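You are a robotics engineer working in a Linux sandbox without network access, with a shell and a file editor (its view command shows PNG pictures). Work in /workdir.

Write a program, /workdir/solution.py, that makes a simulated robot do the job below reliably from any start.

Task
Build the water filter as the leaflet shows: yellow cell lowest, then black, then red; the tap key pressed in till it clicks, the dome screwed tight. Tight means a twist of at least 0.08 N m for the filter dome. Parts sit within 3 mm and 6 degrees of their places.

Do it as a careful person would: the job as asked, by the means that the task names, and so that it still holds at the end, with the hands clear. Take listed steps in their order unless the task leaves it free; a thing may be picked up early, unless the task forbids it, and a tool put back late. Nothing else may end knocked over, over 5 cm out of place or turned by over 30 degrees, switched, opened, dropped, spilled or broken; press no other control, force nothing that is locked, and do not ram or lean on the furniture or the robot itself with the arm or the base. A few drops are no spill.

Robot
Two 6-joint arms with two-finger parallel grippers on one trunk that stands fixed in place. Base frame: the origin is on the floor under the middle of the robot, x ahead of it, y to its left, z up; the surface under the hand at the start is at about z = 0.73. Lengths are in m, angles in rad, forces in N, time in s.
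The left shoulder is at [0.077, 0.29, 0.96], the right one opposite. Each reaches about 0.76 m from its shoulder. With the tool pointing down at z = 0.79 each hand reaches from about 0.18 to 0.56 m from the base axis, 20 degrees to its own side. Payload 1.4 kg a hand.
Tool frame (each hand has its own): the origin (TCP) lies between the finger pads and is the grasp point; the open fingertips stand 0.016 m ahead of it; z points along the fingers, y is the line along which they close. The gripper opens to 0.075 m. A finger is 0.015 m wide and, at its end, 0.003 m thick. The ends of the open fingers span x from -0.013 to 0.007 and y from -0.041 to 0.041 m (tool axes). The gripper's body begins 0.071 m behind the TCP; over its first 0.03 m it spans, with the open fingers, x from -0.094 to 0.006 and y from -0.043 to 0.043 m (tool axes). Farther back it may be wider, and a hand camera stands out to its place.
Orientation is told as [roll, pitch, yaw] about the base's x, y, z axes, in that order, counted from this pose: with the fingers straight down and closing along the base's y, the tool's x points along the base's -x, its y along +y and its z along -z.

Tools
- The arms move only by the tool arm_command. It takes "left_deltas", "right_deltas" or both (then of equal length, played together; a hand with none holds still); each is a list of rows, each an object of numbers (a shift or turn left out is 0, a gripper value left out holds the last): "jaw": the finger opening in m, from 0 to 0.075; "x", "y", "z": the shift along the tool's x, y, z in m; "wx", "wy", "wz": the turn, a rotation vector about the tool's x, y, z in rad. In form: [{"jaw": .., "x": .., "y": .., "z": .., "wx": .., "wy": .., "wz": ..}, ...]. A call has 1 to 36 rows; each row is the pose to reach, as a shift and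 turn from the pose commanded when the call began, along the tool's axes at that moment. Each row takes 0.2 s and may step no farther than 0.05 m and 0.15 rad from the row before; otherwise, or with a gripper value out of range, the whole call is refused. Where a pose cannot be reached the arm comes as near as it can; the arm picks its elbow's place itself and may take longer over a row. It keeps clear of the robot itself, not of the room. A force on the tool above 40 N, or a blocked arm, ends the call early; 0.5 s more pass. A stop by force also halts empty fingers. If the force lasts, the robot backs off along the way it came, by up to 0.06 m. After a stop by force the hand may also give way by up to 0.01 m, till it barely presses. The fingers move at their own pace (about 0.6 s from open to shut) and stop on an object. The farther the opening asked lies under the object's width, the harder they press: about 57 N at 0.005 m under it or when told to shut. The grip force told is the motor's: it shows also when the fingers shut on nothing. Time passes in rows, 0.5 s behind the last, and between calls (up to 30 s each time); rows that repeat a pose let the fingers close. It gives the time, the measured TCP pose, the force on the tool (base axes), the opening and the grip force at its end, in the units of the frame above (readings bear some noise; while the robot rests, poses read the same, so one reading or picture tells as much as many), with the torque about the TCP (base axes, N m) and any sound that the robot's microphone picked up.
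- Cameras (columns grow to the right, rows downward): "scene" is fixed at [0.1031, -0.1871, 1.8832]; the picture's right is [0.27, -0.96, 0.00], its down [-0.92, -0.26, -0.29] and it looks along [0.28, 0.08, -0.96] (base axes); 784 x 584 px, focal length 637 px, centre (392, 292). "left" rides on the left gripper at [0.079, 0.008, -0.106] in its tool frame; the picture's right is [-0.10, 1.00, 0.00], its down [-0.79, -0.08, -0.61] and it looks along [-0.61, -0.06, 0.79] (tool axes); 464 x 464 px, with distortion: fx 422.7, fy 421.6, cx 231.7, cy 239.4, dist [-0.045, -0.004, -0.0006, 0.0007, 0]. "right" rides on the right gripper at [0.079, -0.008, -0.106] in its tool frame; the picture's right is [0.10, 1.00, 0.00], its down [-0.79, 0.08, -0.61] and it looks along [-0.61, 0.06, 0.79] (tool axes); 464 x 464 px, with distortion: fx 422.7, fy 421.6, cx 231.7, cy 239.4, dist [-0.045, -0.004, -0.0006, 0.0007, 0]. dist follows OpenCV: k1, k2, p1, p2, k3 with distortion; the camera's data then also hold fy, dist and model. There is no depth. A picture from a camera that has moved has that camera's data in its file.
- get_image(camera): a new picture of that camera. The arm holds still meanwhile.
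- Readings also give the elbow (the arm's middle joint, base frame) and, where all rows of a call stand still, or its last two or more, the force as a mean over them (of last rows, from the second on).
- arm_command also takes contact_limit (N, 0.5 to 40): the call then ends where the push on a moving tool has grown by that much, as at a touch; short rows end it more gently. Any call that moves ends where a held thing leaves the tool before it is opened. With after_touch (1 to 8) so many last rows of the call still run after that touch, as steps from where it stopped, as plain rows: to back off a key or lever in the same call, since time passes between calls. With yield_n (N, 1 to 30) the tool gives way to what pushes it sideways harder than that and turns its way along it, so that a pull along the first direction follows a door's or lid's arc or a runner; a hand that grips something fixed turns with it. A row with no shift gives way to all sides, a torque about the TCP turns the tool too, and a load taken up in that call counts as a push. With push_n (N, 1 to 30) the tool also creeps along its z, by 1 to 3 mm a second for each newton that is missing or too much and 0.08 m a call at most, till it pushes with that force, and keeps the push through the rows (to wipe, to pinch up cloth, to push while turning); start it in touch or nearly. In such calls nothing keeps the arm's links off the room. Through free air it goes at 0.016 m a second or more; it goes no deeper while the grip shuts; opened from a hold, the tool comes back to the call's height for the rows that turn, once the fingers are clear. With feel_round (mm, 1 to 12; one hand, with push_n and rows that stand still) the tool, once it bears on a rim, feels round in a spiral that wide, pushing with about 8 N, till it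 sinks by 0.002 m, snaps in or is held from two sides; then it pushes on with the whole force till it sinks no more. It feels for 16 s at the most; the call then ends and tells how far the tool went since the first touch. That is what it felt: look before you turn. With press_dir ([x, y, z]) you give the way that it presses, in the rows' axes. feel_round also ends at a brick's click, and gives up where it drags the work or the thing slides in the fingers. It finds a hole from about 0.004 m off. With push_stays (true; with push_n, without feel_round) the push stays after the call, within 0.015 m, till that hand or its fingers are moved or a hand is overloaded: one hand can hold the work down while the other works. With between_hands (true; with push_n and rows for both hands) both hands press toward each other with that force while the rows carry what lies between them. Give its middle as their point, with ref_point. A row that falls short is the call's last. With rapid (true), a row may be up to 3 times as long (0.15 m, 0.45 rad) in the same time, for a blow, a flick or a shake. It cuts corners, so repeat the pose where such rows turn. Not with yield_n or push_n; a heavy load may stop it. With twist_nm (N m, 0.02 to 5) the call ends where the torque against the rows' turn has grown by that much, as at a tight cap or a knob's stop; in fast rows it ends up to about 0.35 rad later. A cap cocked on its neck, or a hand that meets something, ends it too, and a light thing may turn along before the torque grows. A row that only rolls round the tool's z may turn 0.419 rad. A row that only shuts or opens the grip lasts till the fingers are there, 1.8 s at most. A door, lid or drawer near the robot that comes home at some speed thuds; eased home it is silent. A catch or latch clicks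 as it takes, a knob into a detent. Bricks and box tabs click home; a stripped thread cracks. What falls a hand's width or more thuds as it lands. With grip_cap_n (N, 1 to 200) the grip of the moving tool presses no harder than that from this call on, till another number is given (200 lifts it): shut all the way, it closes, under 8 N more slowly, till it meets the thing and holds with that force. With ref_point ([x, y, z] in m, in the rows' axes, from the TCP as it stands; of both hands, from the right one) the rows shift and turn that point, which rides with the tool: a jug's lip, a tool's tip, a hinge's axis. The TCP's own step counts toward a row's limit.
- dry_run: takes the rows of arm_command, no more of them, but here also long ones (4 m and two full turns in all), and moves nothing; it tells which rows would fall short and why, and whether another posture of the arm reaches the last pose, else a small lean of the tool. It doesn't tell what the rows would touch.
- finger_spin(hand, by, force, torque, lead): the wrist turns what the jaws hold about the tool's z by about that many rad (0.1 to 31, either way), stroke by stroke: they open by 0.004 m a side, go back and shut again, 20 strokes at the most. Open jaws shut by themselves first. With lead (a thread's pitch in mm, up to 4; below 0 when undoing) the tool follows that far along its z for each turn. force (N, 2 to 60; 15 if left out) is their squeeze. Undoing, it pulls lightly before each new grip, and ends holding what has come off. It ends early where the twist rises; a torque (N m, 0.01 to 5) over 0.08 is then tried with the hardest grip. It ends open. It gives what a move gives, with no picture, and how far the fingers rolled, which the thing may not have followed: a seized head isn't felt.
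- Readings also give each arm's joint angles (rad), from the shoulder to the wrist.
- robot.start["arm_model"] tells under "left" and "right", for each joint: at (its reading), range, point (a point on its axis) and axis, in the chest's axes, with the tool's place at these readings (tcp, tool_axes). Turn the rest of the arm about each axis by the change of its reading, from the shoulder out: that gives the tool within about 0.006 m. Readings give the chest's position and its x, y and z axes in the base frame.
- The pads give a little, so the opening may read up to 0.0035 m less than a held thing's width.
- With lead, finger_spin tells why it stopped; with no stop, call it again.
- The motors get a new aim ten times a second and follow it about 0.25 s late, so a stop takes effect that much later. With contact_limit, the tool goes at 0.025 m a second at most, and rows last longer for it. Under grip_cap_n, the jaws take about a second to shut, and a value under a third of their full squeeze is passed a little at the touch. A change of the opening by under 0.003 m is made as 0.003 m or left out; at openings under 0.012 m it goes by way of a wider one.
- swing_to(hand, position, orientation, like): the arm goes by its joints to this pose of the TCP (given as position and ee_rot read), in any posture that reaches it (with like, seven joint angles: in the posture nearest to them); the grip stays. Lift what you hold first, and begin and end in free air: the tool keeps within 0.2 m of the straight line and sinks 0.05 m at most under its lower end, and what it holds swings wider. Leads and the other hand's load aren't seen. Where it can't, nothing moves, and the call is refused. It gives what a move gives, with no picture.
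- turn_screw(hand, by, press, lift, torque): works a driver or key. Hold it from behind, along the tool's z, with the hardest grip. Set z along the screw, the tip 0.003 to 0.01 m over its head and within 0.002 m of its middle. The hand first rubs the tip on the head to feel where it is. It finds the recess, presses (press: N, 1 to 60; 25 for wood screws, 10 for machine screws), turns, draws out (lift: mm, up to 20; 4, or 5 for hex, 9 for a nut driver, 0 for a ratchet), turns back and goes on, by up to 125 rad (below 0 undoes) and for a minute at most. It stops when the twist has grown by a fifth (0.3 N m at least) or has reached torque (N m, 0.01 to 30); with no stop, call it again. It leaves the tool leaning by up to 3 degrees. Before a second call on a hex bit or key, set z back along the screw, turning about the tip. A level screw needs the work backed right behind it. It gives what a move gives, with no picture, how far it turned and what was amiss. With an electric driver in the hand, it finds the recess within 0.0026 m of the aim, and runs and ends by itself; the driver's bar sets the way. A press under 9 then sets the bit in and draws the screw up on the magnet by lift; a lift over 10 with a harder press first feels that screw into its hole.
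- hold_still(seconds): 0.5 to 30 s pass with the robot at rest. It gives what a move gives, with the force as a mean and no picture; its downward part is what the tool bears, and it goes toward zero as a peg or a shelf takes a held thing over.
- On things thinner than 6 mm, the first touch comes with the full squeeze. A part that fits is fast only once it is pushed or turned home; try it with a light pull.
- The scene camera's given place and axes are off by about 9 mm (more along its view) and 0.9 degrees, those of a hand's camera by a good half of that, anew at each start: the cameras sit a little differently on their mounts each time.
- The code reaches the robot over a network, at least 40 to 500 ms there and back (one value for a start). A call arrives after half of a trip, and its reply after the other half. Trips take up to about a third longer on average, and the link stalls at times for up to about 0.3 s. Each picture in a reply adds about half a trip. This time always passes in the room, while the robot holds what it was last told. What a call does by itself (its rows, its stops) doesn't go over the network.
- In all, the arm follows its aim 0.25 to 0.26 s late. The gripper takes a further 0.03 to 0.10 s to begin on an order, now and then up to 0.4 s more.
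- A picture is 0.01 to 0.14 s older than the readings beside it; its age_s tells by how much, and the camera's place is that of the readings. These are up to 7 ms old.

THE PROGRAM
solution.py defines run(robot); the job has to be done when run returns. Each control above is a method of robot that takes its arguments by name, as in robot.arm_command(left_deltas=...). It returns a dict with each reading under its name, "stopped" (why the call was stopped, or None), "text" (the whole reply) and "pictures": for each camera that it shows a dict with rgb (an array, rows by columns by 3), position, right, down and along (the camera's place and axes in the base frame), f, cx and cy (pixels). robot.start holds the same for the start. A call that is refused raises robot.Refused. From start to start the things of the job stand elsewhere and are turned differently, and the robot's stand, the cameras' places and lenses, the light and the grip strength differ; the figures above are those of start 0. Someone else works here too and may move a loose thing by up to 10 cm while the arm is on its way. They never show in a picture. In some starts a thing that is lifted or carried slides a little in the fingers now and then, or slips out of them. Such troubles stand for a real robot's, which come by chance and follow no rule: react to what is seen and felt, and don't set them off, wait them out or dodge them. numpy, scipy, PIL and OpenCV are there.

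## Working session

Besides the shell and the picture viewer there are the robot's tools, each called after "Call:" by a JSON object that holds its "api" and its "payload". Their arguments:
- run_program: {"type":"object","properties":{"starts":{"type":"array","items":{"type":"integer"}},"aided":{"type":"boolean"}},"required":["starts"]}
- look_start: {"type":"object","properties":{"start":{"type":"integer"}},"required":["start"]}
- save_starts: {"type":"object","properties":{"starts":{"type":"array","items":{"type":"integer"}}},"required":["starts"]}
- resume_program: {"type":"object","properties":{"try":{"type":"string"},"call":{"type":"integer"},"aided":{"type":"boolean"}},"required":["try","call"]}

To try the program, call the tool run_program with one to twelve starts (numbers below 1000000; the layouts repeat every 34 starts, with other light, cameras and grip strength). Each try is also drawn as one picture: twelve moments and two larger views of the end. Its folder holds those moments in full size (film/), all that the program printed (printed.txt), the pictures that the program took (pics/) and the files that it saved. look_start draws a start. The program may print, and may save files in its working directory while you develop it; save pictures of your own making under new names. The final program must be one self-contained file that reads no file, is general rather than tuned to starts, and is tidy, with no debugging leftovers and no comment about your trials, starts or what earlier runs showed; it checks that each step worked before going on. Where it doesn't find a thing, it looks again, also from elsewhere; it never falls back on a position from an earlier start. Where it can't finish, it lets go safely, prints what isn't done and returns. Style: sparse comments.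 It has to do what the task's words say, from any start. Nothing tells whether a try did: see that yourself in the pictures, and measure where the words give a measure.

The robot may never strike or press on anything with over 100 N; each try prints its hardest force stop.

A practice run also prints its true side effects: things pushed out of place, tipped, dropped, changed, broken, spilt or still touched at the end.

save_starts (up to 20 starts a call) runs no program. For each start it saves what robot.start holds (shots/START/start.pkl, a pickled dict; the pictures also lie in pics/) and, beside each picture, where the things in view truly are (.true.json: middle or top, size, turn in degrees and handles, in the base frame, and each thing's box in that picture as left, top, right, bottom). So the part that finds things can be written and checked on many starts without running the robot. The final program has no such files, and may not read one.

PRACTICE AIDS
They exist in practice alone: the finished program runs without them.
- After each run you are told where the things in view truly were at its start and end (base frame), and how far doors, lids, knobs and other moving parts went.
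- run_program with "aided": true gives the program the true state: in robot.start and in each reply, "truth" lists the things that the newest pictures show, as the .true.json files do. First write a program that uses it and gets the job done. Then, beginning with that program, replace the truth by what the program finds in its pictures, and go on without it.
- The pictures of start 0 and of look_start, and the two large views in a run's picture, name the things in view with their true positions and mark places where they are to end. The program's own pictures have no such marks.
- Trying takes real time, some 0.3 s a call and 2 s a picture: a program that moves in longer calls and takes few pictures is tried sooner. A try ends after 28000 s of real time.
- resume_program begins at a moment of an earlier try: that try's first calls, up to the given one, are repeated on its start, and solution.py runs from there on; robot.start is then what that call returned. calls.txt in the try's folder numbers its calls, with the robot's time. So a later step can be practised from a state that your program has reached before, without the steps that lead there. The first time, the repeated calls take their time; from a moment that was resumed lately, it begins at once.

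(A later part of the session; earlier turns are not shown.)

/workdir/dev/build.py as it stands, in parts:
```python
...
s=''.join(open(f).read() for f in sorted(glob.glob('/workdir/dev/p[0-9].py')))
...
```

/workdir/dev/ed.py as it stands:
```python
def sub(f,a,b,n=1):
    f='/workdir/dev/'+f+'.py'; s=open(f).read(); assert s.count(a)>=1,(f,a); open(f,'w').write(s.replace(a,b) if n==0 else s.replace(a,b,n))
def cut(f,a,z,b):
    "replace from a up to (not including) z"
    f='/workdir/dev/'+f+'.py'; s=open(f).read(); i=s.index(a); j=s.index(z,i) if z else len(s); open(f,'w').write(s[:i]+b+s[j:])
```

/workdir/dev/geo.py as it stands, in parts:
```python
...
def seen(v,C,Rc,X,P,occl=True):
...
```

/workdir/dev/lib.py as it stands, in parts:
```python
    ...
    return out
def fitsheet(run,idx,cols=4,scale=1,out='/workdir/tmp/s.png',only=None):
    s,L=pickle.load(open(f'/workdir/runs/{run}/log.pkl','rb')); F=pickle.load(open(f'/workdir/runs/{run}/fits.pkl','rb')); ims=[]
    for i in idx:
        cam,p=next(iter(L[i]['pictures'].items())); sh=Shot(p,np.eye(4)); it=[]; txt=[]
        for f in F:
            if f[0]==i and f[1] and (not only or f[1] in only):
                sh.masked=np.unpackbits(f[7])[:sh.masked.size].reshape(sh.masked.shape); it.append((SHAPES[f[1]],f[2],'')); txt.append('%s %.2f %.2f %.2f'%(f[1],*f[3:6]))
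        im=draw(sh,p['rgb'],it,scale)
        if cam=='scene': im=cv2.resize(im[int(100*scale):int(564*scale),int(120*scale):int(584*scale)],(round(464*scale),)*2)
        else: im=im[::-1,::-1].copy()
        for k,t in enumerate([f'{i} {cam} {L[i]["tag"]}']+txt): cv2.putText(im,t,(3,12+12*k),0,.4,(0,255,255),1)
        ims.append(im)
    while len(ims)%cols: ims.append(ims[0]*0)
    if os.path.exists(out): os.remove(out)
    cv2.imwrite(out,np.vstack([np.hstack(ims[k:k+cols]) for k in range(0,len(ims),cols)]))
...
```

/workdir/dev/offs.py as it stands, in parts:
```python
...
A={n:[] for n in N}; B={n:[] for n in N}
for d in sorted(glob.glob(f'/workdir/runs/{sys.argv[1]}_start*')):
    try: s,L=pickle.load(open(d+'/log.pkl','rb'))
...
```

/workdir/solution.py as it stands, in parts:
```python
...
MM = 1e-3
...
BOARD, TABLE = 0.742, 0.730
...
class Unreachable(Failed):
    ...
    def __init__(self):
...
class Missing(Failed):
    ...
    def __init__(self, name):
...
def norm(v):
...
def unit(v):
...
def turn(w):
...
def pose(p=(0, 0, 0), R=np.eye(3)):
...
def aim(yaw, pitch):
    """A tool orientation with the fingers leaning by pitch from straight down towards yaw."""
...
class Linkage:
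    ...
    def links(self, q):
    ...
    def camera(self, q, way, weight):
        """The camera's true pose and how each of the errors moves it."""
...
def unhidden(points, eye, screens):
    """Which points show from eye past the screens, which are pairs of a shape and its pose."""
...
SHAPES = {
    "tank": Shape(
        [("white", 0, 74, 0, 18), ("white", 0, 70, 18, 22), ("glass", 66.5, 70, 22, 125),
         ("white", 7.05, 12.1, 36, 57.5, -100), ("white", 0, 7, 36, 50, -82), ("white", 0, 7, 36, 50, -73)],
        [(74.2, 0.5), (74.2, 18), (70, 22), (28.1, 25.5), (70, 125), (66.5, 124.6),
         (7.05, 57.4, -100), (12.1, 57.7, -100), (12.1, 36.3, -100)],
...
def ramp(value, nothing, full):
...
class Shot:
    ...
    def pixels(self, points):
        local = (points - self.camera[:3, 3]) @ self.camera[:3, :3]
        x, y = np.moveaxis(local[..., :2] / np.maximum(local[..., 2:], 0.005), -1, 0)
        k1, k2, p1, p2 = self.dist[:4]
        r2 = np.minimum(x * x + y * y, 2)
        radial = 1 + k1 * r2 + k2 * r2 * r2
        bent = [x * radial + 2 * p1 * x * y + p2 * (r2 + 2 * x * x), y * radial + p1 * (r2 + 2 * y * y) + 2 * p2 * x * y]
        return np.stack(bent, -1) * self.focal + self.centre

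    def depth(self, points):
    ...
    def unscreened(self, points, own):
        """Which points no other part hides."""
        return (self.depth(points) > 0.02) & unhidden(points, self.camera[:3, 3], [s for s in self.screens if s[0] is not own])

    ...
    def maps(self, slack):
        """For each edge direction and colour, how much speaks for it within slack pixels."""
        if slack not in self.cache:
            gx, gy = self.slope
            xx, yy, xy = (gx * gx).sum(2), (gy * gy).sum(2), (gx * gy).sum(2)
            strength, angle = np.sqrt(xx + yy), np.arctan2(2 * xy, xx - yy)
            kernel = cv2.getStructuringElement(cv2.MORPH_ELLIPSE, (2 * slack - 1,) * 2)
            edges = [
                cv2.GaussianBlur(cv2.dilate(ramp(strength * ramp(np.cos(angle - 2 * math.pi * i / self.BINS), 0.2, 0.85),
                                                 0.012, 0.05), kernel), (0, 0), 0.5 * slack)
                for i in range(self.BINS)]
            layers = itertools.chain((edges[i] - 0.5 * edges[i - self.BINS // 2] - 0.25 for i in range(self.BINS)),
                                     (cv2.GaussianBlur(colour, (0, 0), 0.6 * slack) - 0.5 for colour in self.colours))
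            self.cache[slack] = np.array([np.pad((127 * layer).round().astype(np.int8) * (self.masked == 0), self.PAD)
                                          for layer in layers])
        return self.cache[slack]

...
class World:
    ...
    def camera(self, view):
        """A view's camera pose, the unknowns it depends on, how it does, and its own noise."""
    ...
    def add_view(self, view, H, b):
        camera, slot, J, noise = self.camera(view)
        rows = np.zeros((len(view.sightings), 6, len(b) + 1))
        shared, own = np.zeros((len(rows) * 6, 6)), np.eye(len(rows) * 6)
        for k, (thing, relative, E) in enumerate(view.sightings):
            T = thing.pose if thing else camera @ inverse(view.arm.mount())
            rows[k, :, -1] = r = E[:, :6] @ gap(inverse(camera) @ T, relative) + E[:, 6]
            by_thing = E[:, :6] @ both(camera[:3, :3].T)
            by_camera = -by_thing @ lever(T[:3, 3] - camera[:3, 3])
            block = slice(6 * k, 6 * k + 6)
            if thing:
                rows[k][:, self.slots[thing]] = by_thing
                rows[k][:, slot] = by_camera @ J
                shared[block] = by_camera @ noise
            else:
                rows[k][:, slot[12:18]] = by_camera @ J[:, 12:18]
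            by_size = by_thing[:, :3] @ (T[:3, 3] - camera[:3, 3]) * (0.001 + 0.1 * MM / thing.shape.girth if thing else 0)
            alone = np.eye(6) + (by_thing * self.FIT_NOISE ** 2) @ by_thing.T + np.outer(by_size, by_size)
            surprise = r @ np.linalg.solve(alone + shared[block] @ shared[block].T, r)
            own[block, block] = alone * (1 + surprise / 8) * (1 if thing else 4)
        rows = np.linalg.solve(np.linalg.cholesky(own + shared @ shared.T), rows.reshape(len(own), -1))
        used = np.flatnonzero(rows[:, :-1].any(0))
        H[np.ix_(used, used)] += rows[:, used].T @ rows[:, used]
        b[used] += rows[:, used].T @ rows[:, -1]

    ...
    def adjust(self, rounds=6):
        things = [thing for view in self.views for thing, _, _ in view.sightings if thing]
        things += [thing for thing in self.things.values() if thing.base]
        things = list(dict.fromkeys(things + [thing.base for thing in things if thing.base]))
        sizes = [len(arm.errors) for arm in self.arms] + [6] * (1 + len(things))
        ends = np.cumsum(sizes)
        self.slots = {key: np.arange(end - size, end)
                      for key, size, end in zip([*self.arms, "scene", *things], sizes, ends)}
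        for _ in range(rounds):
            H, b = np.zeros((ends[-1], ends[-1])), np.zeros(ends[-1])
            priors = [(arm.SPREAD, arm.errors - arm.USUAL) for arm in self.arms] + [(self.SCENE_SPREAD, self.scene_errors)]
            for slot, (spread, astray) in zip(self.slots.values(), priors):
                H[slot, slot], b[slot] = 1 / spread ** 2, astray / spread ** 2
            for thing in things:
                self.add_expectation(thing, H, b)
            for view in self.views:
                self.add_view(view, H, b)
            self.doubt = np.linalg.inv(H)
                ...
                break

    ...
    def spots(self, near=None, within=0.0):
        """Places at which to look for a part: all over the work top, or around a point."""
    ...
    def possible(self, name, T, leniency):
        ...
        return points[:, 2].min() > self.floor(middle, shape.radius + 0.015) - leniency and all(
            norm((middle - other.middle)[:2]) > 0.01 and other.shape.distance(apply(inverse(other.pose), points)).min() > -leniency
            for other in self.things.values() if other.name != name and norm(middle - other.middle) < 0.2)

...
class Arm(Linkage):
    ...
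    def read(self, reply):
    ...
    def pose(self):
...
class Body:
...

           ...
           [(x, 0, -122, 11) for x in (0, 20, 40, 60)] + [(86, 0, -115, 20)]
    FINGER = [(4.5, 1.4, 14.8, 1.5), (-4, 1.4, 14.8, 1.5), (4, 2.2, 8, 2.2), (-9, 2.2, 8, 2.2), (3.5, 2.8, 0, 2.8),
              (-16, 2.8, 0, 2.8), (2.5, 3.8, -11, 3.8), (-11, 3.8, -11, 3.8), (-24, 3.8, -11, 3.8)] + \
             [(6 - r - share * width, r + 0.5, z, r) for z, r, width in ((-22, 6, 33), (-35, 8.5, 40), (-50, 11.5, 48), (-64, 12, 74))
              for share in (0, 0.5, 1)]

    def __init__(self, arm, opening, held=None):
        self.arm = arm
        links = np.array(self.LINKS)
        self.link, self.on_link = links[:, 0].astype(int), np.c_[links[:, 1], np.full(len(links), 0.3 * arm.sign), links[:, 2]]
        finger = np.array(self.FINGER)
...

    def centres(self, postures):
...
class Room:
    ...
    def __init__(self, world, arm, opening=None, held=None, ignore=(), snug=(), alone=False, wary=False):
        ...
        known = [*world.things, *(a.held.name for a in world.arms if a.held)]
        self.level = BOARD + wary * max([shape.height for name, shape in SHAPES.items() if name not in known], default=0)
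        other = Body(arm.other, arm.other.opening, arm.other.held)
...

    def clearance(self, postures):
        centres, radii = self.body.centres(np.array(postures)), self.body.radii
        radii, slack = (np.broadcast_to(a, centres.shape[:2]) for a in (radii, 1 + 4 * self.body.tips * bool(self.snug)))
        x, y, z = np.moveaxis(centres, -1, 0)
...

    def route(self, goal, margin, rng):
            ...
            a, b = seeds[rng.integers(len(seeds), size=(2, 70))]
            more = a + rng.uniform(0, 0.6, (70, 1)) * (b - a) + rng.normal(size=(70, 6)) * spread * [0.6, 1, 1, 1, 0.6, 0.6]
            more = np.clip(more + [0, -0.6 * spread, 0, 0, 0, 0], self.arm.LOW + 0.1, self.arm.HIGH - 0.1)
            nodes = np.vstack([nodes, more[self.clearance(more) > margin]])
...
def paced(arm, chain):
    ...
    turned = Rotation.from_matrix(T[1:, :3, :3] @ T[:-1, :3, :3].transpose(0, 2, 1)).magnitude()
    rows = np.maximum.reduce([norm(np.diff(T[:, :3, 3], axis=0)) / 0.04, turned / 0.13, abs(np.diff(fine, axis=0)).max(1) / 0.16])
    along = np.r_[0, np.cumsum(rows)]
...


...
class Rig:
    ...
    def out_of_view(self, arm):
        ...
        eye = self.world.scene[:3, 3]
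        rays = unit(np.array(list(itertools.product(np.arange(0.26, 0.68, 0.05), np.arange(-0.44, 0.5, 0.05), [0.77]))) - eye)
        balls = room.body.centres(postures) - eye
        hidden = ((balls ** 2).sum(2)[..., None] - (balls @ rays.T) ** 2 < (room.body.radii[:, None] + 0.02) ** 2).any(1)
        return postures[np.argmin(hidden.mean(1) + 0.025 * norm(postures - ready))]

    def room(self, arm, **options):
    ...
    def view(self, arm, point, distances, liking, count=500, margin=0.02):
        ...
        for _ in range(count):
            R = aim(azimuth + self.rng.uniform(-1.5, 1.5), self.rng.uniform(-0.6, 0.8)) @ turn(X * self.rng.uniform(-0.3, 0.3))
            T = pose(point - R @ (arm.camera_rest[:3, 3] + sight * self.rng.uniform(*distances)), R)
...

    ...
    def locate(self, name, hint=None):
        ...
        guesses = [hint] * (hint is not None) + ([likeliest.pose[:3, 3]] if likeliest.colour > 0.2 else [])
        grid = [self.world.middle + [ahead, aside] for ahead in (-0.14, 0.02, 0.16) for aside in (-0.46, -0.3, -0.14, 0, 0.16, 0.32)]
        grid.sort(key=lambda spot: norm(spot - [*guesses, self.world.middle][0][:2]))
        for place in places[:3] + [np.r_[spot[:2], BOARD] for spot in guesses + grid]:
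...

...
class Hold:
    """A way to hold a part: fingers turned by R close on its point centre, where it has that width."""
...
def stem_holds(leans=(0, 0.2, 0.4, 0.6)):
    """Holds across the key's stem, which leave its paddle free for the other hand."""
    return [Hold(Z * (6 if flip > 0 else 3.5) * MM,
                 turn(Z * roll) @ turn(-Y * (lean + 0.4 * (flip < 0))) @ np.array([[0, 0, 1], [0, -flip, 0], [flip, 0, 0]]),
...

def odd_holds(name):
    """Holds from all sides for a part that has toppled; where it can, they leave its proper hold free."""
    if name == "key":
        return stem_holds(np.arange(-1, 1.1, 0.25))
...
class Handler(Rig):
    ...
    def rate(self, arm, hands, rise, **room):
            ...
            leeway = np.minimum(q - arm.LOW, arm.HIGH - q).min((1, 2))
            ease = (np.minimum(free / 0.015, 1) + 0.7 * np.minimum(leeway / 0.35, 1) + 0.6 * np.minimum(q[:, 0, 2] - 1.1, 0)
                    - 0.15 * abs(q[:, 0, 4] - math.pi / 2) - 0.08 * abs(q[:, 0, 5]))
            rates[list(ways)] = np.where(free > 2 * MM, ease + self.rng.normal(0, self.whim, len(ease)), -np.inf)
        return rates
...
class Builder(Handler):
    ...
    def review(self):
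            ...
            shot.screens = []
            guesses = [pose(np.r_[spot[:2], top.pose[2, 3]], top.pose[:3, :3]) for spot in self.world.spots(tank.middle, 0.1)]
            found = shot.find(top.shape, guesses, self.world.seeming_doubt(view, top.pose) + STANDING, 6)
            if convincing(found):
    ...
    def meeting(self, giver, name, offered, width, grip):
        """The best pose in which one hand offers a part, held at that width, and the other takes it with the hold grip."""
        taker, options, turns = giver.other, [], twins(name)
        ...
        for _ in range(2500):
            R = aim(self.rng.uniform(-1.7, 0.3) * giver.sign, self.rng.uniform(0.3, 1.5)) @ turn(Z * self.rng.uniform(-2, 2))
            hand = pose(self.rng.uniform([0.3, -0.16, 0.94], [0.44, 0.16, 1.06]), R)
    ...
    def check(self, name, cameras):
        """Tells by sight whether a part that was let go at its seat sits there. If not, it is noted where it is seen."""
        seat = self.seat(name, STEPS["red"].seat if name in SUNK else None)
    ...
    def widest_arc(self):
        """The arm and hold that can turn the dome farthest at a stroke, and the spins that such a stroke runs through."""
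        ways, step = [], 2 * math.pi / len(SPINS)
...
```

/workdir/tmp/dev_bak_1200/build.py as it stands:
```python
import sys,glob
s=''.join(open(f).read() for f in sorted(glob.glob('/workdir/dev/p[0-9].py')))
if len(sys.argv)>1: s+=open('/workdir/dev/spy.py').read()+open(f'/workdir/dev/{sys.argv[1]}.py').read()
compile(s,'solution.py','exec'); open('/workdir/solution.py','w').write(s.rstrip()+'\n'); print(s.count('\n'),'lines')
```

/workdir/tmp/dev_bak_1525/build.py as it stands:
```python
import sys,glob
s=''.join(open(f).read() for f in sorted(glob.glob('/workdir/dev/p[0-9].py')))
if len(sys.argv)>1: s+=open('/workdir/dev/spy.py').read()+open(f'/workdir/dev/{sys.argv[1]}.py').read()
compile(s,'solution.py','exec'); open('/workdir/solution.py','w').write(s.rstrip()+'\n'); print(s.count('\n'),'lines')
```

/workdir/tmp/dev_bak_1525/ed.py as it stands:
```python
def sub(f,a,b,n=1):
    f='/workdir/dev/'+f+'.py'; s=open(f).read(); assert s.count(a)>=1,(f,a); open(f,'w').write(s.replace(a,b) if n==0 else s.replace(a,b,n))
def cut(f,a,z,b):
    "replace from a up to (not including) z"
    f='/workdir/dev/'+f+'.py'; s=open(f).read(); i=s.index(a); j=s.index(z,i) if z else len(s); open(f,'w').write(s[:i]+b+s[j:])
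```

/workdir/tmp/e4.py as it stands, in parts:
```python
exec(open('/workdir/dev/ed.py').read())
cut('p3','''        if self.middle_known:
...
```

```bash
cd /workdir && mkdir -p tmp/dev_bak_1750 && cp dev/p*.py tmp/dev_bak_1750/ && python - <<'E'
exec(open('/workdir/dev/ed.py').read())
sub('p2',"        bent = [x * radial + 2 * p1 * x * y + p2 * (r2 + 2 * x * x), y * radial","        bent = [x * radial + 2 * p1 * x * y + p2 * (r2 + 2 * x * x),\n                y * radial")
sub('p2',"        return (self.depth(points) > 0.02) & unhidden(points, self.camera[:3, 3], [s for s in self.screens if s[0] is not own])",
"        screens = [(shape, T) for shape, T in self.screens if shape is not own]\n        return (self.depth(points) > 0.02) & unhidden(points, self.camera[:3, 3], screens)")
cut('p2',"            edges = [\n                cv2.GaussianBlur(cv2.dilate(ramp(strength","            layers = itertools",
'''            aligned = (ramp(np.cos(angle - 2 * math.pi * i / self.BINS), 0.2, 0.85) for i in range(self.BINS))
            edges = [cv2.GaussianBlur(cv2.dilate(ramp(strength * share, 0.012, 0.05), kernel), (0, 0), 0.5 * slack)
                     for share in aligned]
''')
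sub('p3',"            by_size = by_thing[:, :3] @ (T[:3, 3] - camera[:3, 3]) * (0.001 + 0.1 * MM / thing.shape.girth if thing else 0)",
"            size_doubt = 0.001 + 0.1 * MM / thing.shape.girth if thing else 0\n            by_size = by_thing[:, :3] @ (T[:3, 3] - camera[:3, 3]) * size_doubt")
sub('p3',"            priors = [(arm.SPREAD, arm.errors - arm.USUAL) for arm in self.arms] + [(self.SCENE_SPREAD, self.scene_errors)]",
"            priors = [(arm.SPREAD, arm.errors - arm.USUAL) for arm in self.arms]\n            priors.append((self.SCENE_SPREAD, self.scene_errors))")
sub('p3',"            norm((middle - other.middle)[:2]) > 0.01 and other.shape","            norm((middle - other.middle)[:2]) > 0.01\n            and other.shape")
cut('p4',"    FINGER = [(4.5, 1.4","    def __init__(self, arm, opening, held",'''    FINGER = [(4.5, 1.4, 14.8, 1.5), (-4, 1.4, 14.8, 1.5), (4, 2.2, 8, 2.2), (-9, 2.2, 8, 2.2), (3.5, 2.8, 0, 2.8),
              (-16, 2.8, 0, 2.8), (2.5, 3.8, -11, 3.8), (-11, 3.8, -11, 3.8), (-24, 3.8, -11, 3.8)] + \\
             [(6 - r - share * width, r + 0.5, z, r)
              for z, r, width in ((-22, 6, 33), (-35, 8.5, 40), (-50, 11.5, 48), (-64, 12, 74))
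              for share in (0, 0.5, 1)]

''')
sub('p4',"        self.link, self.on_link = links[:, 0].astype(int), np.c_[","        self.link = links[:, 0].astype(int)\n        self.on_link = np.c_[")
sub('p4',"        self.level = BOARD + wary * max([shape.height for name, shape in SHAPES.items() if name not in known], default=0)",
"        self.level = BOARD + wary * max((SHAPES[name].height for name in SHAPES if name not in known), default=0)")
sub('p4',"        radii, slack = (np.broadcast_to(a, centres.shape[:2]) for a in (radii, 1 + 4 * self.body.tips * bool(self.snug)))",
"        slack = 1 + 4 * self.body.tips * bool(self.snug)\n        radii, slack = (np.broadcast_to(a, centres.shape[:2]) for a in (radii, slack))")
sub('p4',"            more = a + rng.uniform(0, 0.6, (70, 1)) * (b - a) + rng.normal(size=(70, 6)) * spread * [0.6, 1, 1, 1, 0.6, 0.6]",
"            more = a + rng.uniform(0, 0.6, (70, 1)) * (b - a)\n            more += rng.normal(size=(70, 6)) * spread * [0.6, 1, 1, 1, 0.6, 0.6]")
sub('p4',"    rows = np.maximum.reduce([norm(np.diff(T[:, :3, 3], axis=0)) / 0.04, turned / 0.13, abs(np.diff(fine, axis=0)).max(1) / 0.16])",
"    moved, bent = norm(np.diff(T[:, :3, 3], axis=0)), abs(np.diff(fine, axis=0)).max(1)\n    rows = np.maximum.reduce([moved / 0.04, turned / 0.13, bent / 0.16])")
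cut('p5',"        rays = unit(np.array(list(itertools","        return postures[np.argmin",'''        top = np.array(list(itertools.product(np.arange(0.26, 0.68, 0.05), np.arange(-0.44, 0.5, 0.05), [0.77])))
        balls = room.body.centres(postures) - eye
        passing = (balls ** 2).sum(2)[..., None] - (balls @ unit(top - eye).T) ** 2
        hidden = (passing < (room.body.radii[:, None] + 0.02) ** 2).any(1)
''')
sub('p5',"            R = aim(azimuth + self.rng.uniform(-1.5, 1.5), self.rng.uniform(-0.6, 0.8)) @ turn(X * self.rng.uniform(-0.3, 0.3))",
"            yaw, pitch, roll = self.rng.uniform([-1.5, -0.6, -0.3], [1.5, 0.8, 0.3])\n            R = aim(azimuth + yaw, pitch) @ turn(X * roll)")
sub('p5',"        grid = [self.world.middle + [ahead, aside] for ahead in (-0.14, 0.02, 0.16) for aside","        grid = [self.world.middle + [ahead, aside]\n                for ahead in (-0.14, 0.02, 0.16) for aside")
cut('p6',"    return [Hold(Z * (6 if flip > 0","\n\ndef odd_holds",'''    across = {flip: np.array([[0, 0, 1], [0, -flip, 0], [flip, 0, 0]]) for flip in (1, -1)}
    return [Hold(Z * (6 if flip > 0 else 3.5) * MM,
                 turn(Z * roll) @ turn(-Y * (lean + 0.4 * (flip < 0))) @ across[flip],
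                 0.014, 0.8 * abs(roll) + 0.3 * abs(lean) + 0.2 * (flip < 0))
            for flip, lean, roll in itertools.product(across, leans, (0, -0.2, 0.2, -0.4, 0.4))]
''')
sub('p6',"0.7 * np.minimum(leeway / 0.35, 1) + 0.6 * np.minimum(q[:, 0, 2] - 1.1, 0)\n                    - 0.15","0.7 * np.minimum(leeway / 0.35, 1)\n                    + 0.6 * np.minimum(q[:, 0, 2] - 1.1, 0)\n                    - 0.15")
sub('p7',"top.pose[:3, :3]) for spot in self.world.spots(tank.middle, 0.1)]","top.pose[:3, :3])\n                       for spot in self.world.spots(tank.middle, 0.1)]")
sub('p7','"""The best pose in which one hand offers a part, held at that width, and the other takes it with the hold grip."""','"""The best pose for one hand to offer a part, held at that width, and the other to take it with grip."""')
sub('p7',"            R = aim(self.rng.uniform(-1.7, 0.3) * giver.sign, self.rng.uniform(0.3, 1.5)) @ turn(Z * self.rng.uniform(-2, 2))",
"            yaw, pitch, spin = self.rng.uniform([-1.7, 0.3, -2], [0.3, 1.5, 2])\n            R = aim(yaw * giver.sign, pitch) @ turn(Z * spin)")
sub('p7','"""Tells by sight whether a part that was let go at its seat sits there. If not, it is noted where it is seen."""','"""Tells by sight whether a part that was let go at its seat sits there; if not, notes where it is seen."""')
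sub('p7','"""The arm and hold that can turn the dome farthest at a stroke, and the spins that such a stroke runs through."""','"""The arm and hold that can turn the dome farthest at a stroke, and the spins that it runs through."""')
E
python dev/build.py; awk 'length>120' solution.py
```

```text
2134 lines
smoke ok
```

Call:
{"api": "run_program", "payload": {"starts": [306,307,308,309,310,311,312,313,314,315]}}

```text
start 306: the program ran to its end; ended at 1731 s after 574 calls; force stops 0; side effects: none; picture: runs/024_start306/film.png
truly, at the start (base frame, m): mineral stone case middle [0.52, 0.14, 0.765], turned -90.0 degrees; filter deck middle [0.385, 0.175, 0.755], turned -90.0 degrees; cartridge sleeve middle [0.303, -0.02, 0.774], turned 49.0 degrees; sand cell middle [0.319, -0.194, 0.752], turned -147.0 degrees; charcoal cell middle [0.585, -0.145, 0.752], turned 146.0 degrees; resin cell middle [0.581, -0.255, 0.752], turned -18.0 degrees; tank ring middle [0.385, 0.363, 0.784], turned -84.0 degrees; tank lid middle [0.452, -0.419, 0.761], turned -134.0 degrees; tap key middle [0.365, -0.25, 0.752], turned -9.0 degrees; filter dome middle [0.489, -0.141, 0.771], turned 179.0 degrees; filter tank middle [0.461, 0.0, 0.804], turned -90.0 degrees; teak board middle [0.46, 0.0, 0.742], turned -90.0 degrees; red checked towel middle [0.424, -0.737, 0.751], its own corners [[0.417, -0.645, 0.731], [0.355, -0.778, 0.731], [0.43, -0.826, 0.741], [0.454, -0.665, 0.731]], 25% lying open; wooden tray middle [-0.02, -0.615, 0.741], turned 0.0 degrees
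truly, at the end (base frame, m): mineral stone case middle [0.48, 0.0, 0.787], turned -104.0 degrees; filter deck middle [0.481, 0.001, 0.872], turned -104.0 degrees; tank ring middle [0.48, 0.0, 0.914], turned -124.0 degrees; tank lid middle [0.481, 0.001, 0.968], turned -89.0 degrees; tap key middle [0.38, 0.0, 0.804], turned 90.0 degrees; filter dome middle [0.481, 0.001, 0.907], turned 74.0 degrees; red checked towel middle [0.424, -0.737, 0.751], its own corners [[0.417, -0.645, 0.731], [0.355, -0.778, 0.731], [0.43, -0.826, 0.741], [0.454, -0.665, 0.731]], 25% lying open
the deck slipped out of the fingers; trying again
the deck slipped out of the fingers; trying again

start 307: the program ran to its end; ended at 863 s after 388 calls; force stops 0; side effects: none; picture: runs/024_start307/film.png
truly, at the start (base frame, m): mineral stone case middle [0.47, 0.19, 0.765], turned -90.0 degrees; filter deck middle [0.335, 0.225, 0.755], turned -90.0 degrees; cartridge sleeve middle [0.545, 0.203, 0.774], turned 81.0 degrees; sand cell middle [0.433, -0.078, 0.752], turned -163.0 degrees; charcoal cell middle [0.515, -0.223, 0.752], turned -48.0 degrees; resin cell middle [0.518, -0.097, 0.752], turned -12.0 degrees; tank ring middle [0.376, 0.431, 0.784], turned 148.0 degrees; tank lid middle [0.31, -0.276, 0.761], turned 74.0 degrees; tap key middle [0.519, -0.382, 0.748], turned 7.0 degrees; filter dome middle [0.271, -0.046, 0.771], turned 85.0 degrees; filter tank middle [0.411, 0.05, 0.804], turned -90.0 degrees; teak board middle [0.41, 0.05, 0.742], turned -90.0 degrees; red checked towel middle [0.374, -0.687, 0.751], its own corners [[0.367, -0.595, 0.731], [0.305, -0.728, 0.731], [0.38, -0.776, 0.741], [0.404, -0.615, 0.731]], 25% lying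 open; wooden tray middle [-0.07, -0.565, 0.741], turned 0.0 degrees
truly, at the end (base frame, m): mineral stone case middle [0.429, 0.05, 0.787], turned -105.0 degrees; filter deck middle [0.43, 0.05, 0.872], turned -132.0 degrees; tank ring middle [0.43, 0.049, 0.914], turned 90.0 degrees; tank lid middle [0.43, 0.05, 0.968], turned 74.0 degrees; tap key middle [0.33, 0.05, 0.805], turned 90.0 degrees; filter dome middle [0.43, 0.05, 0.907], turned -18.0 degrees
the black is not where it was; trying again

start 308: the program ran to its end; ended at 886 s after 388 calls; force stops 0; side effects: none; picture: runs/024_start308/film.png
truly, at the start (base frame, m): mineral stone case middle [0.475, 0.24, 0.765], turned -102.0 degrees; filter deck middle [0.335, 0.175, 0.755], turned -90.0 degrees; cartridge sleeve middle [0.557, 0.212, 0.774], turned 142.0 degrees; sand cell middle [0.264, -0.164, 0.752], turned 72.0 degrees; charcoal cell middle [0.518, -0.164, 0.752], turned -82.0 degrees; resin cell middle [0.301, -0.104, 0.752], turned -4.0 degrees; tank ring middle [0.387, 0.392, 0.784], turned 76.0 degrees; tank lid middle [0.312, -0.31, 0.761], turned -46.0 degrees; tap key middle [0.554, 0.058, 0.752], turned 6.0 degrees; filter dome middle [0.546, -0.364, 0.771], turned 171.0 degrees; filter tank middle [0.411, 0.0, 0.804], turned -90.0 degrees; teak board middle [0.41, 0.0, 0.742], turned -90.0 degrees
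truly, at the end (base frame, m): mineral stone case middle [0.431, 0.0, 0.787], turned -117.0 degrees; filter deck middle [0.43, 0.0, 0.872], turned -133.0 degrees; tank ring middle [0.43, -0.001, 0.914], turned 35.0 degrees; tank lid middle [0.43, 0.0, 0.968], turned 28.0 degrees; tap key middle [0.33, 0.0, 0.804], turned 90.0 degrees; filter dome middle [0.43, 0.0, 0.907], turned 157.0 degrees

start 309: the program ran to its end; ended at 700 s after 374 calls; force stops 0; side effects: none; picture: runs/024_start309/film.png
truly, at the start (base frame, m): mineral stone case middle [0.52, 0.14, 0.765], turned -90.0 degrees; filter deck middle [0.336, 0.205, 0.755], turned 82.0 degrees; cartridge sleeve middle [0.566, 0.245, 0.774], turned 75.0 degrees; sand cell middle [0.552, -0.368, 0.752], turned 95.0 degrees; charcoal cell middle [0.555, -0.185, 0.752], turned 149.0 degrees; resin cell middle [0.612, -0.308, 0.752], turned 95.0 degrees; tank ring middle [0.418, 0.414, 0.784], turned 72.0 degrees; tank lid middle [0.332, -0.393, 0.761], turned -133.0 degrees; tap key middle [0.548, -0.259, 0.752], turned 86.0 degrees; filter dome middle [0.308, -0.117, 0.771], turned -113.0 degrees; filter tank middle [0.461, 0.0, 0.804], turned -90.0 degrees; teak board middle [0.46, 0.0, 0.742], turned -90.0 degrees; red checked towel middle [0.424, -0.737, 0.751], its own corners [[0.417, -0.645, 0.731], [0.355, -0.778, 0.731], [0.431, -0.826, 0.741], [0.454, -0.665, 0.731]], 25% lying open; wooden tray middle [-0.02, -0.615, 0.741], turned 0.0 degrees
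truly, at the end (base frame, m): mineral stone case middle [0.48, 0.001, 0.787], turned -105.0 degrees; filter deck middle [0.48, 0.0, 0.872], turned 66.0 degrees; tank ring middle [0.48, -0.001, 0.914], turned 16.0 degrees; tank lid middle [0.48, 0.0, 0.968], turned -57.0 degrees; tap key middle [0.38, 0.0, 0.804], turned 91.0 degrees; filter dome middle [0.48, 0.0, 0.907], turned 162.0 degrees

start 310: the program ran to its end; ended at 796 s after 405 calls; force stops 0; side effects: none; picture: runs/024_start310/film.png
truly, at the start (base frame, m): mineral stone case middle [0.647, 0.216, 0.765], turned 102.0 degrees; filter deck middle [0.403, 0.282, 0.755], turned -32.0 degrees; cartridge sleeve middle [0.555, 0.178, 0.774], turned -93.0 degrees; sand cell middle [0.579, -0.36, 0.752], turned 97.0 degrees; charcoal cell middle [0.336, 0.09, 0.752], turned -169.0 degrees; resin cell middle [0.63, -0.197, 0.752], turned 22.0 degrees; tank ring middle [0.608, 0.411, 0.784], turned -109.0 degrees; tank lid middle [0.472, -0.323, 0.761], turned -93.0 degrees; tap key middle [0.557, -0.198, 0.752], turned 14.0 degrees; filter dome middle [0.397, -0.125, 0.771], turned -164.0 degrees; filter tank middle [0.511, 0.05, 0.804], turned -90.0 degrees; teak board middle [0.51, 0.05, 0.742], turned -90.0 degrees; wooden tray middle [0.03, -0.565, 0.741], turned 0.0 degrees; red checked towel middle [0.474, -0.687, 0.751], its own corners [[0.467, -0.595, 0.731], [0.405, -0.728, 0.731], [0.48, -0.776, 0.741], [0.504, -0.615, 0.731]], 25% lying open
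truly, at the end (base frame, m): mineral stone case middle [0.53, 0.05, 0.787], turned 87.0 degrees; filter deck middle [0.532, 0.05, 0.872], turned -87.0 degrees; tank ring middle [0.531, 0.049, 0.914], turned -159.0 degrees; tank lid middle [0.531, 0.049, 0.968], turned -63.0 degrees; tap key middle [0.431, 0.05, 0.804], turned 91.0 degrees; filter dome middle [0.532, 0.05, 0.907], turned 154.0 degrees
the black is not where it was; trying again

start 311: the program ran to its end; ended at 933 s after 434 calls; force stops 0; side effects: none; picture: runs/024_start311/film.png
truly, at the start (base frame, m): mineral stone case middle [0.518, 0.148, 0.765], turned 8.0 degrees; filter deck middle [0.385, 0.175, 0.755], turned -90.0 degrees; cartridge sleeve middle [0.602, 0.232, 0.774], turned 145.0 degrees; sand cell middle [0.32, -0.096, 0.752], turned 4.0 degrees; charcoal cell middle [0.32, -0.039, 0.752], turned 86.0 degrees; resin cell middle [0.484, -0.418, 0.752], turned -98.0 degrees; tank ring middle [0.38, 0.389, 0.784], turned 115.0 degrees; tank lid middle [0.349, -0.401, 0.761], turned -115.0 degrees; tap key middle [0.551, -0.214, 0.752], turned -74.0 degrees; filter dome middle [0.589, -0.287, 0.771], turned 59.0 degrees; filter tank middle [0.461, 0.0, 0.804], turned -90.0 degrees; teak board middle [0.46, 0.0, 0.742], turned -90.0 degrees; red checked towel middle [0.424, -0.737, 0.751], its own corners [[0.417, -0.645, 0.731], [0.355, -0.778, 0.731], [0.43, -0.826, 0.741], [0.454, -0.665, 0.731]], 25% lying open
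truly, at the end (base frame, m): mineral stone case middle [0.48, 0.0, 0.787], turned -7.0 degrees; filter deck middle [0.481, 0.001, 0.872], turned -120.0 degrees; tank ring middle [0.481, 0.001, 0.914], turned 72.0 degrees; tank lid middle [0.48, 0.001, 0.968], turned -40.0 degrees; tap key middle [0.38, 0.0, 0.804], turned 91.0 degrees; filter dome middle [0.481, 0.001, 0.907], turned 29.0 degrees
the key is not where it was; trying again
the key is not where it was; trying again
the lid lay off centre; trying again

start 312: the program ran to its end; ended at 1024 s after 429 calls; force stops 0; side effects: none; picture: runs/024_start312/film.png
truly, at the start (base frame, m): mineral stone case middle [0.547, 0.196, 0.765], turned -162.0 degrees; filter deck middle [0.335, 0.225, 0.755], turned -90.0 degrees; cartridge sleeve middle [0.514, 0.278, 0.774], turned -95.0 degrees; sand cell middle [0.325, -0.107, 0.752], turned 154.0 degrees; charcoal cell middle [0.41, -0.085, 0.752], turned -21.0 degrees; resin cell middle [0.549, -0.215, 0.752], turned 16.0 degrees; tank ring middle [0.484, 0.432, 0.784], turned -41.0 degrees; tank lid middle [0.441, -0.352, 0.761], turned 88.0 degrees; tap key middle [0.506, -0.104, 0.752], turned -14.0 degrees; filter dome middle [0.268, -0.037, 0.771], turned -94.0 degrees; filter tank middle [0.411, 0.05, 0.804], turned -90.0 degrees; teak board middle [0.41, 0.05, 0.742], turned -90.0 degrees; red checked towel middle [0.374, -0.687, 0.751], its own corners [[0.367, -0.595, 0.731], [0.305, -0.728, 0.731], [0.38, -0.776, 0.741], [0.404, -0.615, 0.731]], 25% lying open; filter leaflet middle [0.697, -0.287, 0.863], turned -91.0 degrees
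truly, at the end (base frame, m): mineral stone case middle [0.429, 0.049, 0.787], turned -179.0 degrees; filter deck middle [0.431, 0.049, 0.872], turned -104.0 degrees; tank ring middle [0.43, 0.049, 0.914], turned -84.0 degrees; tank lid middle [0.43, 0.049, 0.968], turned 161.0 degrees; tap key middle [0.33, 0.049, 0.804], turned 90.0 degrees; filter dome middle [0.431, 0.049, 0.907], turned 179.0 degrees; red checked towel middle [0.374, -0.687, 0.751], its own corners [[0.367, -0.595, 0.731], [0.305, -0.728, 0.731], [0.38, -0.776, 0.741], [0.404, -0.615, 0.731]], 25% lying open
the key is not where it was; trying again
the red is not where it was; trying again
the lid lay off centre; trying again

start 313: the program ran to its end; ended at 745 s after 373 calls; force stops 0; side effects: none; picture: runs/024_start313/film.png
truly, at the start (base frame, m): mineral stone case middle [0.483, 0.204, 0.765], turned -4.0 degrees; filter deck middle [0.335, 0.225, 0.755], turned -90.0 degrees; cartridge sleeve middle [0.544, 0.342, 0.774], turned 83.0 degrees; sand cell middle [0.55, -0.324, 0.752], turned -154.0 degrees; charcoal cell middle [0.317, -0.127, 0.752], turned 60.0 degrees; resin cell middle [0.452, -0.172, 0.752], turned 21.0 degrees; tank ring middle [0.365, 0.436, 0.784], turned -172.0 degrees; tank lid middle [0.301, -0.293, 0.761], turned 150.0 degrees; tap key middle [0.288, -0.074, 0.752], turned -114.0 degrees; filter dome middle [0.253, 0.018, 0.771], turned -55.0 degrees; filter tank middle [0.411, 0.05, 0.804], turned -90.0 degrees; teak board middle [0.41, 0.05, 0.742], turned -90.0 degrees
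truly, at the end (base frame, m): mineral stone case middle [0.429, 0.05, 0.787], turned -19.0 degrees; filter deck middle [0.431, 0.05, 0.872], turned -117.0 degrees; tank ring middle [0.43, 0.049, 0.914], turned 129.0 degrees; tank lid middle [0.43, 0.048, 0.968], turned 135.0 degrees; tap key middle [0.33, 0.049, 0.804], turned 90.0 degrees; filter dome middle [0.431, 0.05, 0.907], turned -48.0 degrees; filter tank middle [0.411, 0.05, 0.804], turned -90.0 degrees; teak board middle [0.41, 0.05, 0.742], turned -90.0 degrees; red checked towel middle [0.374, -0.687, 0.751], its own corners [[0.367, -0.595, 0.731], [0.305, -0.728, 0.731], [0.38, -0.776, 0.741], [0.404, -0.615, 0.731]], 25% lying open

start 314: the program ran to its end; ended at 876 s after 410 calls; force stops 0; side effects: none; picture: runs/024_start314/film.png
truly, at the start (base frame, m): mineral stone case middle [0.293, -0.053, 0.765], turned 148.0 degrees; filter deck middle [0.385, 0.175, 0.755], turned -90.0 degrees; cartridge sleeve middle [0.568, 0.181, 0.774], turned -122.0 degrees; sand cell middle [0.558, -0.402, 0.752], turned -170.0 degrees; charcoal cell middle [0.525, -0.154, 0.752], turned -12.0 degrees; resin cell middle [0.577, -0.137, 0.752], turned -166.0 degrees; tank ring middle [0.427, 0.37, 0.784], turned -145.0 degrees; tank lid middle [0.376, -0.371, 0.761], turned -107.0 degrees; tap key middle [0.55, -0.319, 0.752], turned -97.0 degrees; filter dome middle [0.367, -0.178, 0.771], turned -63.0 degrees; filter tank middle [0.461, 0.0, 0.804], turned -90.0 degrees; teak board middle [0.46, 0.0, 0.742], turned -90.0 degrees; red checked towel middle [0.424, -0.737, 0.751], its own corners [[0.417, -0.645, 0.731], [0.355, -0.778, 0.731], [0.43, -0.826, 0.741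], [0.454, -0.665, 0.731]], 25% lying open; wooden tray middle [-0.02, -0.615, 0.741], turned 0.0 degrees
truly, at the end (base frame, m): mineral stone case middle [0.48, 0.0, 0.787], turned 103.0 degrees; filter deck middle [0.48, 0.001, 0.872], turned -119.0 degrees; tank ring middle [0.479, 0.001, 0.914], turned 174.0 degrees; tank lid middle [0.479, 0.001, 0.968], turned -62.0 degrees; tap key middle [0.38, 0.0, 0.804], turned 90.0 degrees; filter dome middle [0.48, 0.001, 0.907], turned -76.0 degrees
the black is not where it was; trying again

start 315: the program ran to its end; ended at 798 s after 413 calls; force stops 0; side effects: none; picture: runs/024_start315/film.png
truly, at the start (base frame, m): mineral stone case middle [0.586, 0.165, 0.765], turned -117.0 degrees; filter deck middle [0.355, 0.222, 0.755], turned 23.0 degrees; cartridge sleeve middle [0.285, 0.059, 0.774], turned 100.0 degrees; sand cell middle [0.591, -0.38, 0.752], turned -19.0 degrees; charcoal cell middle [0.58, -0.131, 0.752], turned 73.0 degrees; resin cell middle [0.514, -0.443, 0.746], turned 22.0 degrees; tank ring middle [0.413, 0.409, 0.784], turned 85.0 degrees; tank lid middle [0.337, -0.304, 0.761], turned 120.0 degrees; tap key middle [0.447, -0.146, 0.752], turned -35.0 degrees; filter dome middle [0.562, -0.198, 0.771], turned 81.0 degrees; filter tank middle [0.461, 0.0, 0.804], turned -90.0 degrees; teak board middle [0.46, 0.0, 0.742], turned -90.0 degrees; red checked towel middle [0.424, -0.737, 0.751], its own corners [[0.417, -0.645, 0.731], [0.355, -0.778, 0.731], [0.431, -0.826, 0.741], [0.454, -0.665, 0.731]], 25% lying open; wooden tray middle [-0.02, -0.615, 0.741], turned 0.0 degrees
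truly, at the end (base frame, m): mineral stone case middle [0.479, 0.0, 0.787], turned -132.0 degrees; filter deck middle [0.48, 0.001, 0.872], turned -7.0 degrees; tank ring middle [0.479, 0.0, 0.914], turned 28.0 degrees; tank lid middle [0.48, 0.001, 0.968], turned 120.0 degrees; tap key middle [0.38, 0.0, 0.804], turned 90.0 degrees; filter dome middle [0.48, 0.001, 0.907], turned 54.0 degrees
```

View /workdir/runs/024_start306/film.png

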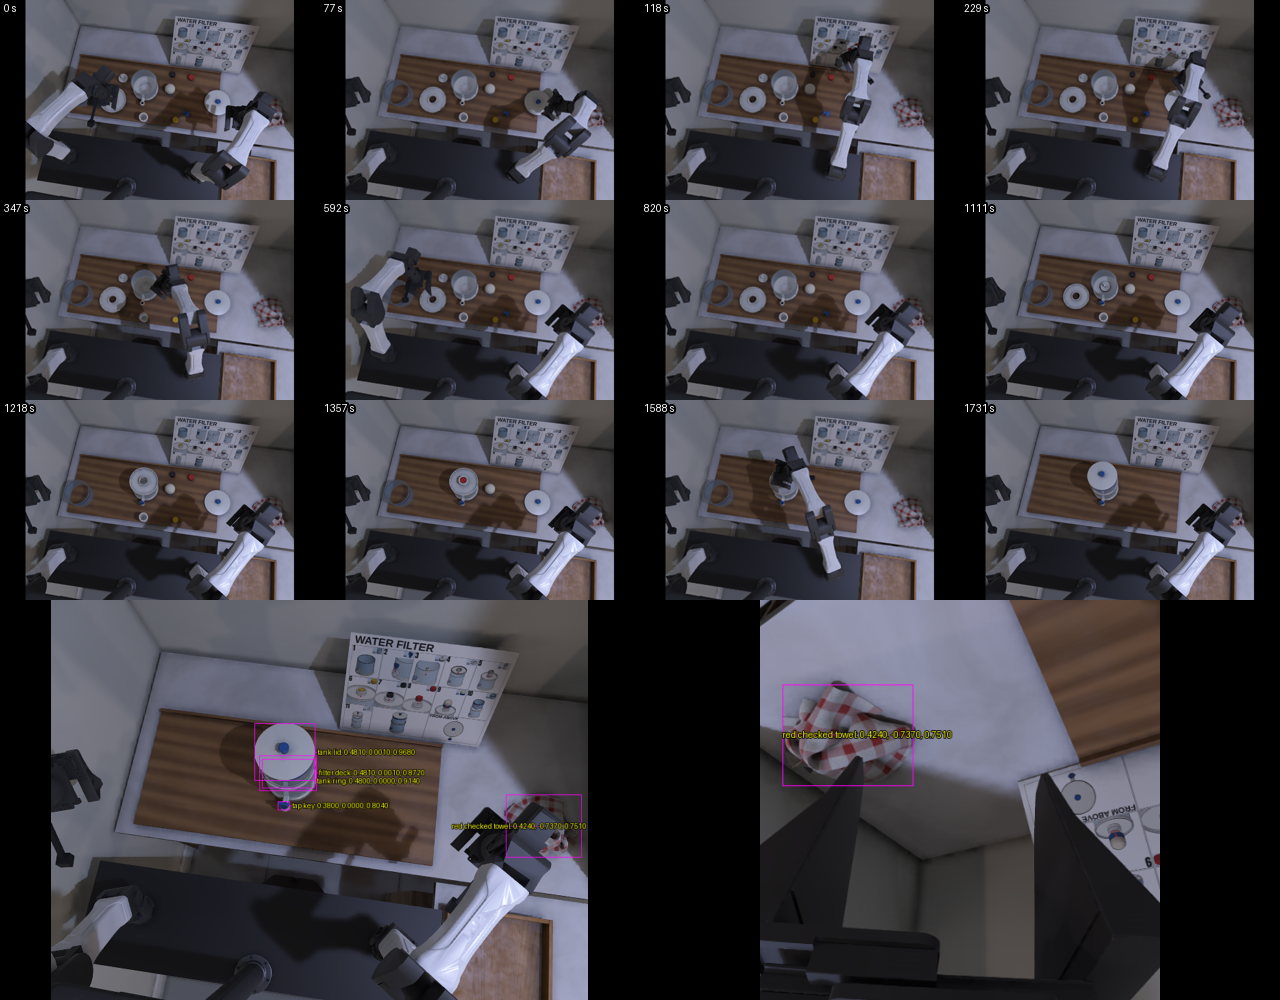

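```bash
cd /workdir; cp solution.py tmp/solution_024.py; ls runs/024_start306 runs/024_start306/film; ls runs/024_start306/pics | wc -l; ls runs/024_start306/pics | tail -12; head -c 600 runs/024_start306/calls.txt; grep -n -i -E "left the|thud|crack|snap" runs/024_*/calls.txt | cut -c1-200 | head -30
```

```text
runs/024_start306:
calls.txt
film
film.png
pics
printed.txt
solution.py

runs/024_start306/film:
00_0s.png
01_77s.png
02_118s.png
03_229s.png
04_347s.png
05_592s.png
06_820s.png
07_1111s.png
08_1218s.png
09_1357s.png
10_1588s.png
11_1731s.png
360
601_left.json
601_left.png
603_right.json
603_right.png
611_left.json
611_left.png
613_right.json
613_right.png
616_left.json
616_left.png
618_scene.json
618_scene.png
1 2.3 s arm_command
2 4.4 s arm_command
3 4.6 s get_image
4 34.9 s get_image
5 39.4 s arm_command
6 39.6 s get_image
7 43.0 s arm_command
8 43.2 s get_image
9 49.4 s arm_command
10 49.6 s get_image
11 53.8 s arm_command
12 54.0 s get_image
13 57.4 s arm_command
14 57.6 s get_image
15 61.7 s arm_command
16 61.9 s get_image
17 66.0 s arm_command
18 66.2 s get_image
19 71.2 s arm_command
20 71.4 s get_image
21 76.5 s arm_command
22 76.8 s get_image
23 84.8 s arm_command
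24 85.0 s get_image
25 88.6 s arm_command
26 88.8 s get_image
27 93.7 s arm_command
28 93.9 s get_image
29 97.7 s arm_command
30
```

```bash
cd /workdir && cat > dev/cells.py <<'E'
# cells.py RUNNO: from the program's own scene pictures, the sleeve's mouth after the sleeve and after each cell; and the last side views
import sys,glob,json,cv2,numpy as np,os
rows=[]
for d in sorted(glob.glob(f'/workdir/runs/{sys.argv[1]}_start*'),key=lambda d:int(d.split('start')[1])):
    P=sorted(glob.glob(d+'/pics/*.png')); H=[p for p in P if 'scene' not in p]
    row=[]
    for p in H[-3:]:
        im=cv2.imread(p)[::-1,::-1]; im=np.clip(im*min(2.5,235/np.percentile(im,99)),0,255).astype(np.uint8)
        row.append(cv2.resize(im,(300,300),interpolation=cv2.INTER_AREA))
    im=np.hstack(row[-2:]).copy(); cv2.putText(im,d.split('start')[1],(3,14),0,.5,(0,255,255),1); rows.append(im)
while len(rows)%3: rows.append(rows[0]*0)
cv2.imwrite('/workdir/tmp/s.png',np.vstack([np.hstack(rows[k:k+3]) for k in range(0,len(rows),3)]))
E
python dev/cells.py 024; awk 'NR>28 && NR<130 && /get_image/{printf "%s:%s ", $1,$2}' runs/024_start306/calls.txt; ls runs/024_start306/pics | grep png | head -70 | tr '\n' ' '
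```

```text
30:97.9 32:102.2 34:106.7 36:110.7 38:118.0 40:127.1 42:142.6 44:159.8 46:175.2 48:187.4 50:199.5 52:215.3 54:229.0 56:244.9 58:257.6 60:272.9 62:285.9 64:304.4 66:318.9 68:329.3 70:346.9 72:360.4 74:372.8 76:387.0 78:401.1 80:416.3 82:431.3 84:445.3 86:459.2 89:477.2 91:492.3 93:508.8 95:525.5 97:539.9 99:550.8 101:562.4 103:577.8 105:592.0 107:607.6 109:619.1 111:632.4 113:651.6 115:664.8 117:680.0 119:692.9 121:699.2 123:708.4 125:716.1 127:724.8 129:734.3 000_left.png 000_right.png 000_scene.png 003_scene.png 004_left.png 007_left.png 010_left.png 013_left.png 015_left.png 018_left.png 020_left.png 023_left.png 026_right.png 029_right.png 032_right.png 034_right.png 037_right.png 039_right.png 042_right.png 044_right.png 047_scene.png 050_right.png 053_right.png 056_right.png 059_right.png 062_right.png 065_right.png 068_right.png 071_right.png 074_right.png 077_right.png 079_right.png 083_right.png 085_right.png 088_right.png 090_right.png 093_right.png 096_right.png 098_right.png 101_right.png 103_right.png 106_right.png 108_right.png 111_right.png 113_right.png 116_right.png 119_left.png 122_left.png 124_left.png 127_left.png 129_left.png 131_left.png 134_left.png 136_left.png 138_left.png 141_left.png 143_left.png 146_left.png 148_left.png 150_left.png 153_left.png 155_scene.png 157_left.png 159_left.png 161_left.png 163_left.png 166_left.png 168_left.png 170_left.png 172_left.png 
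```

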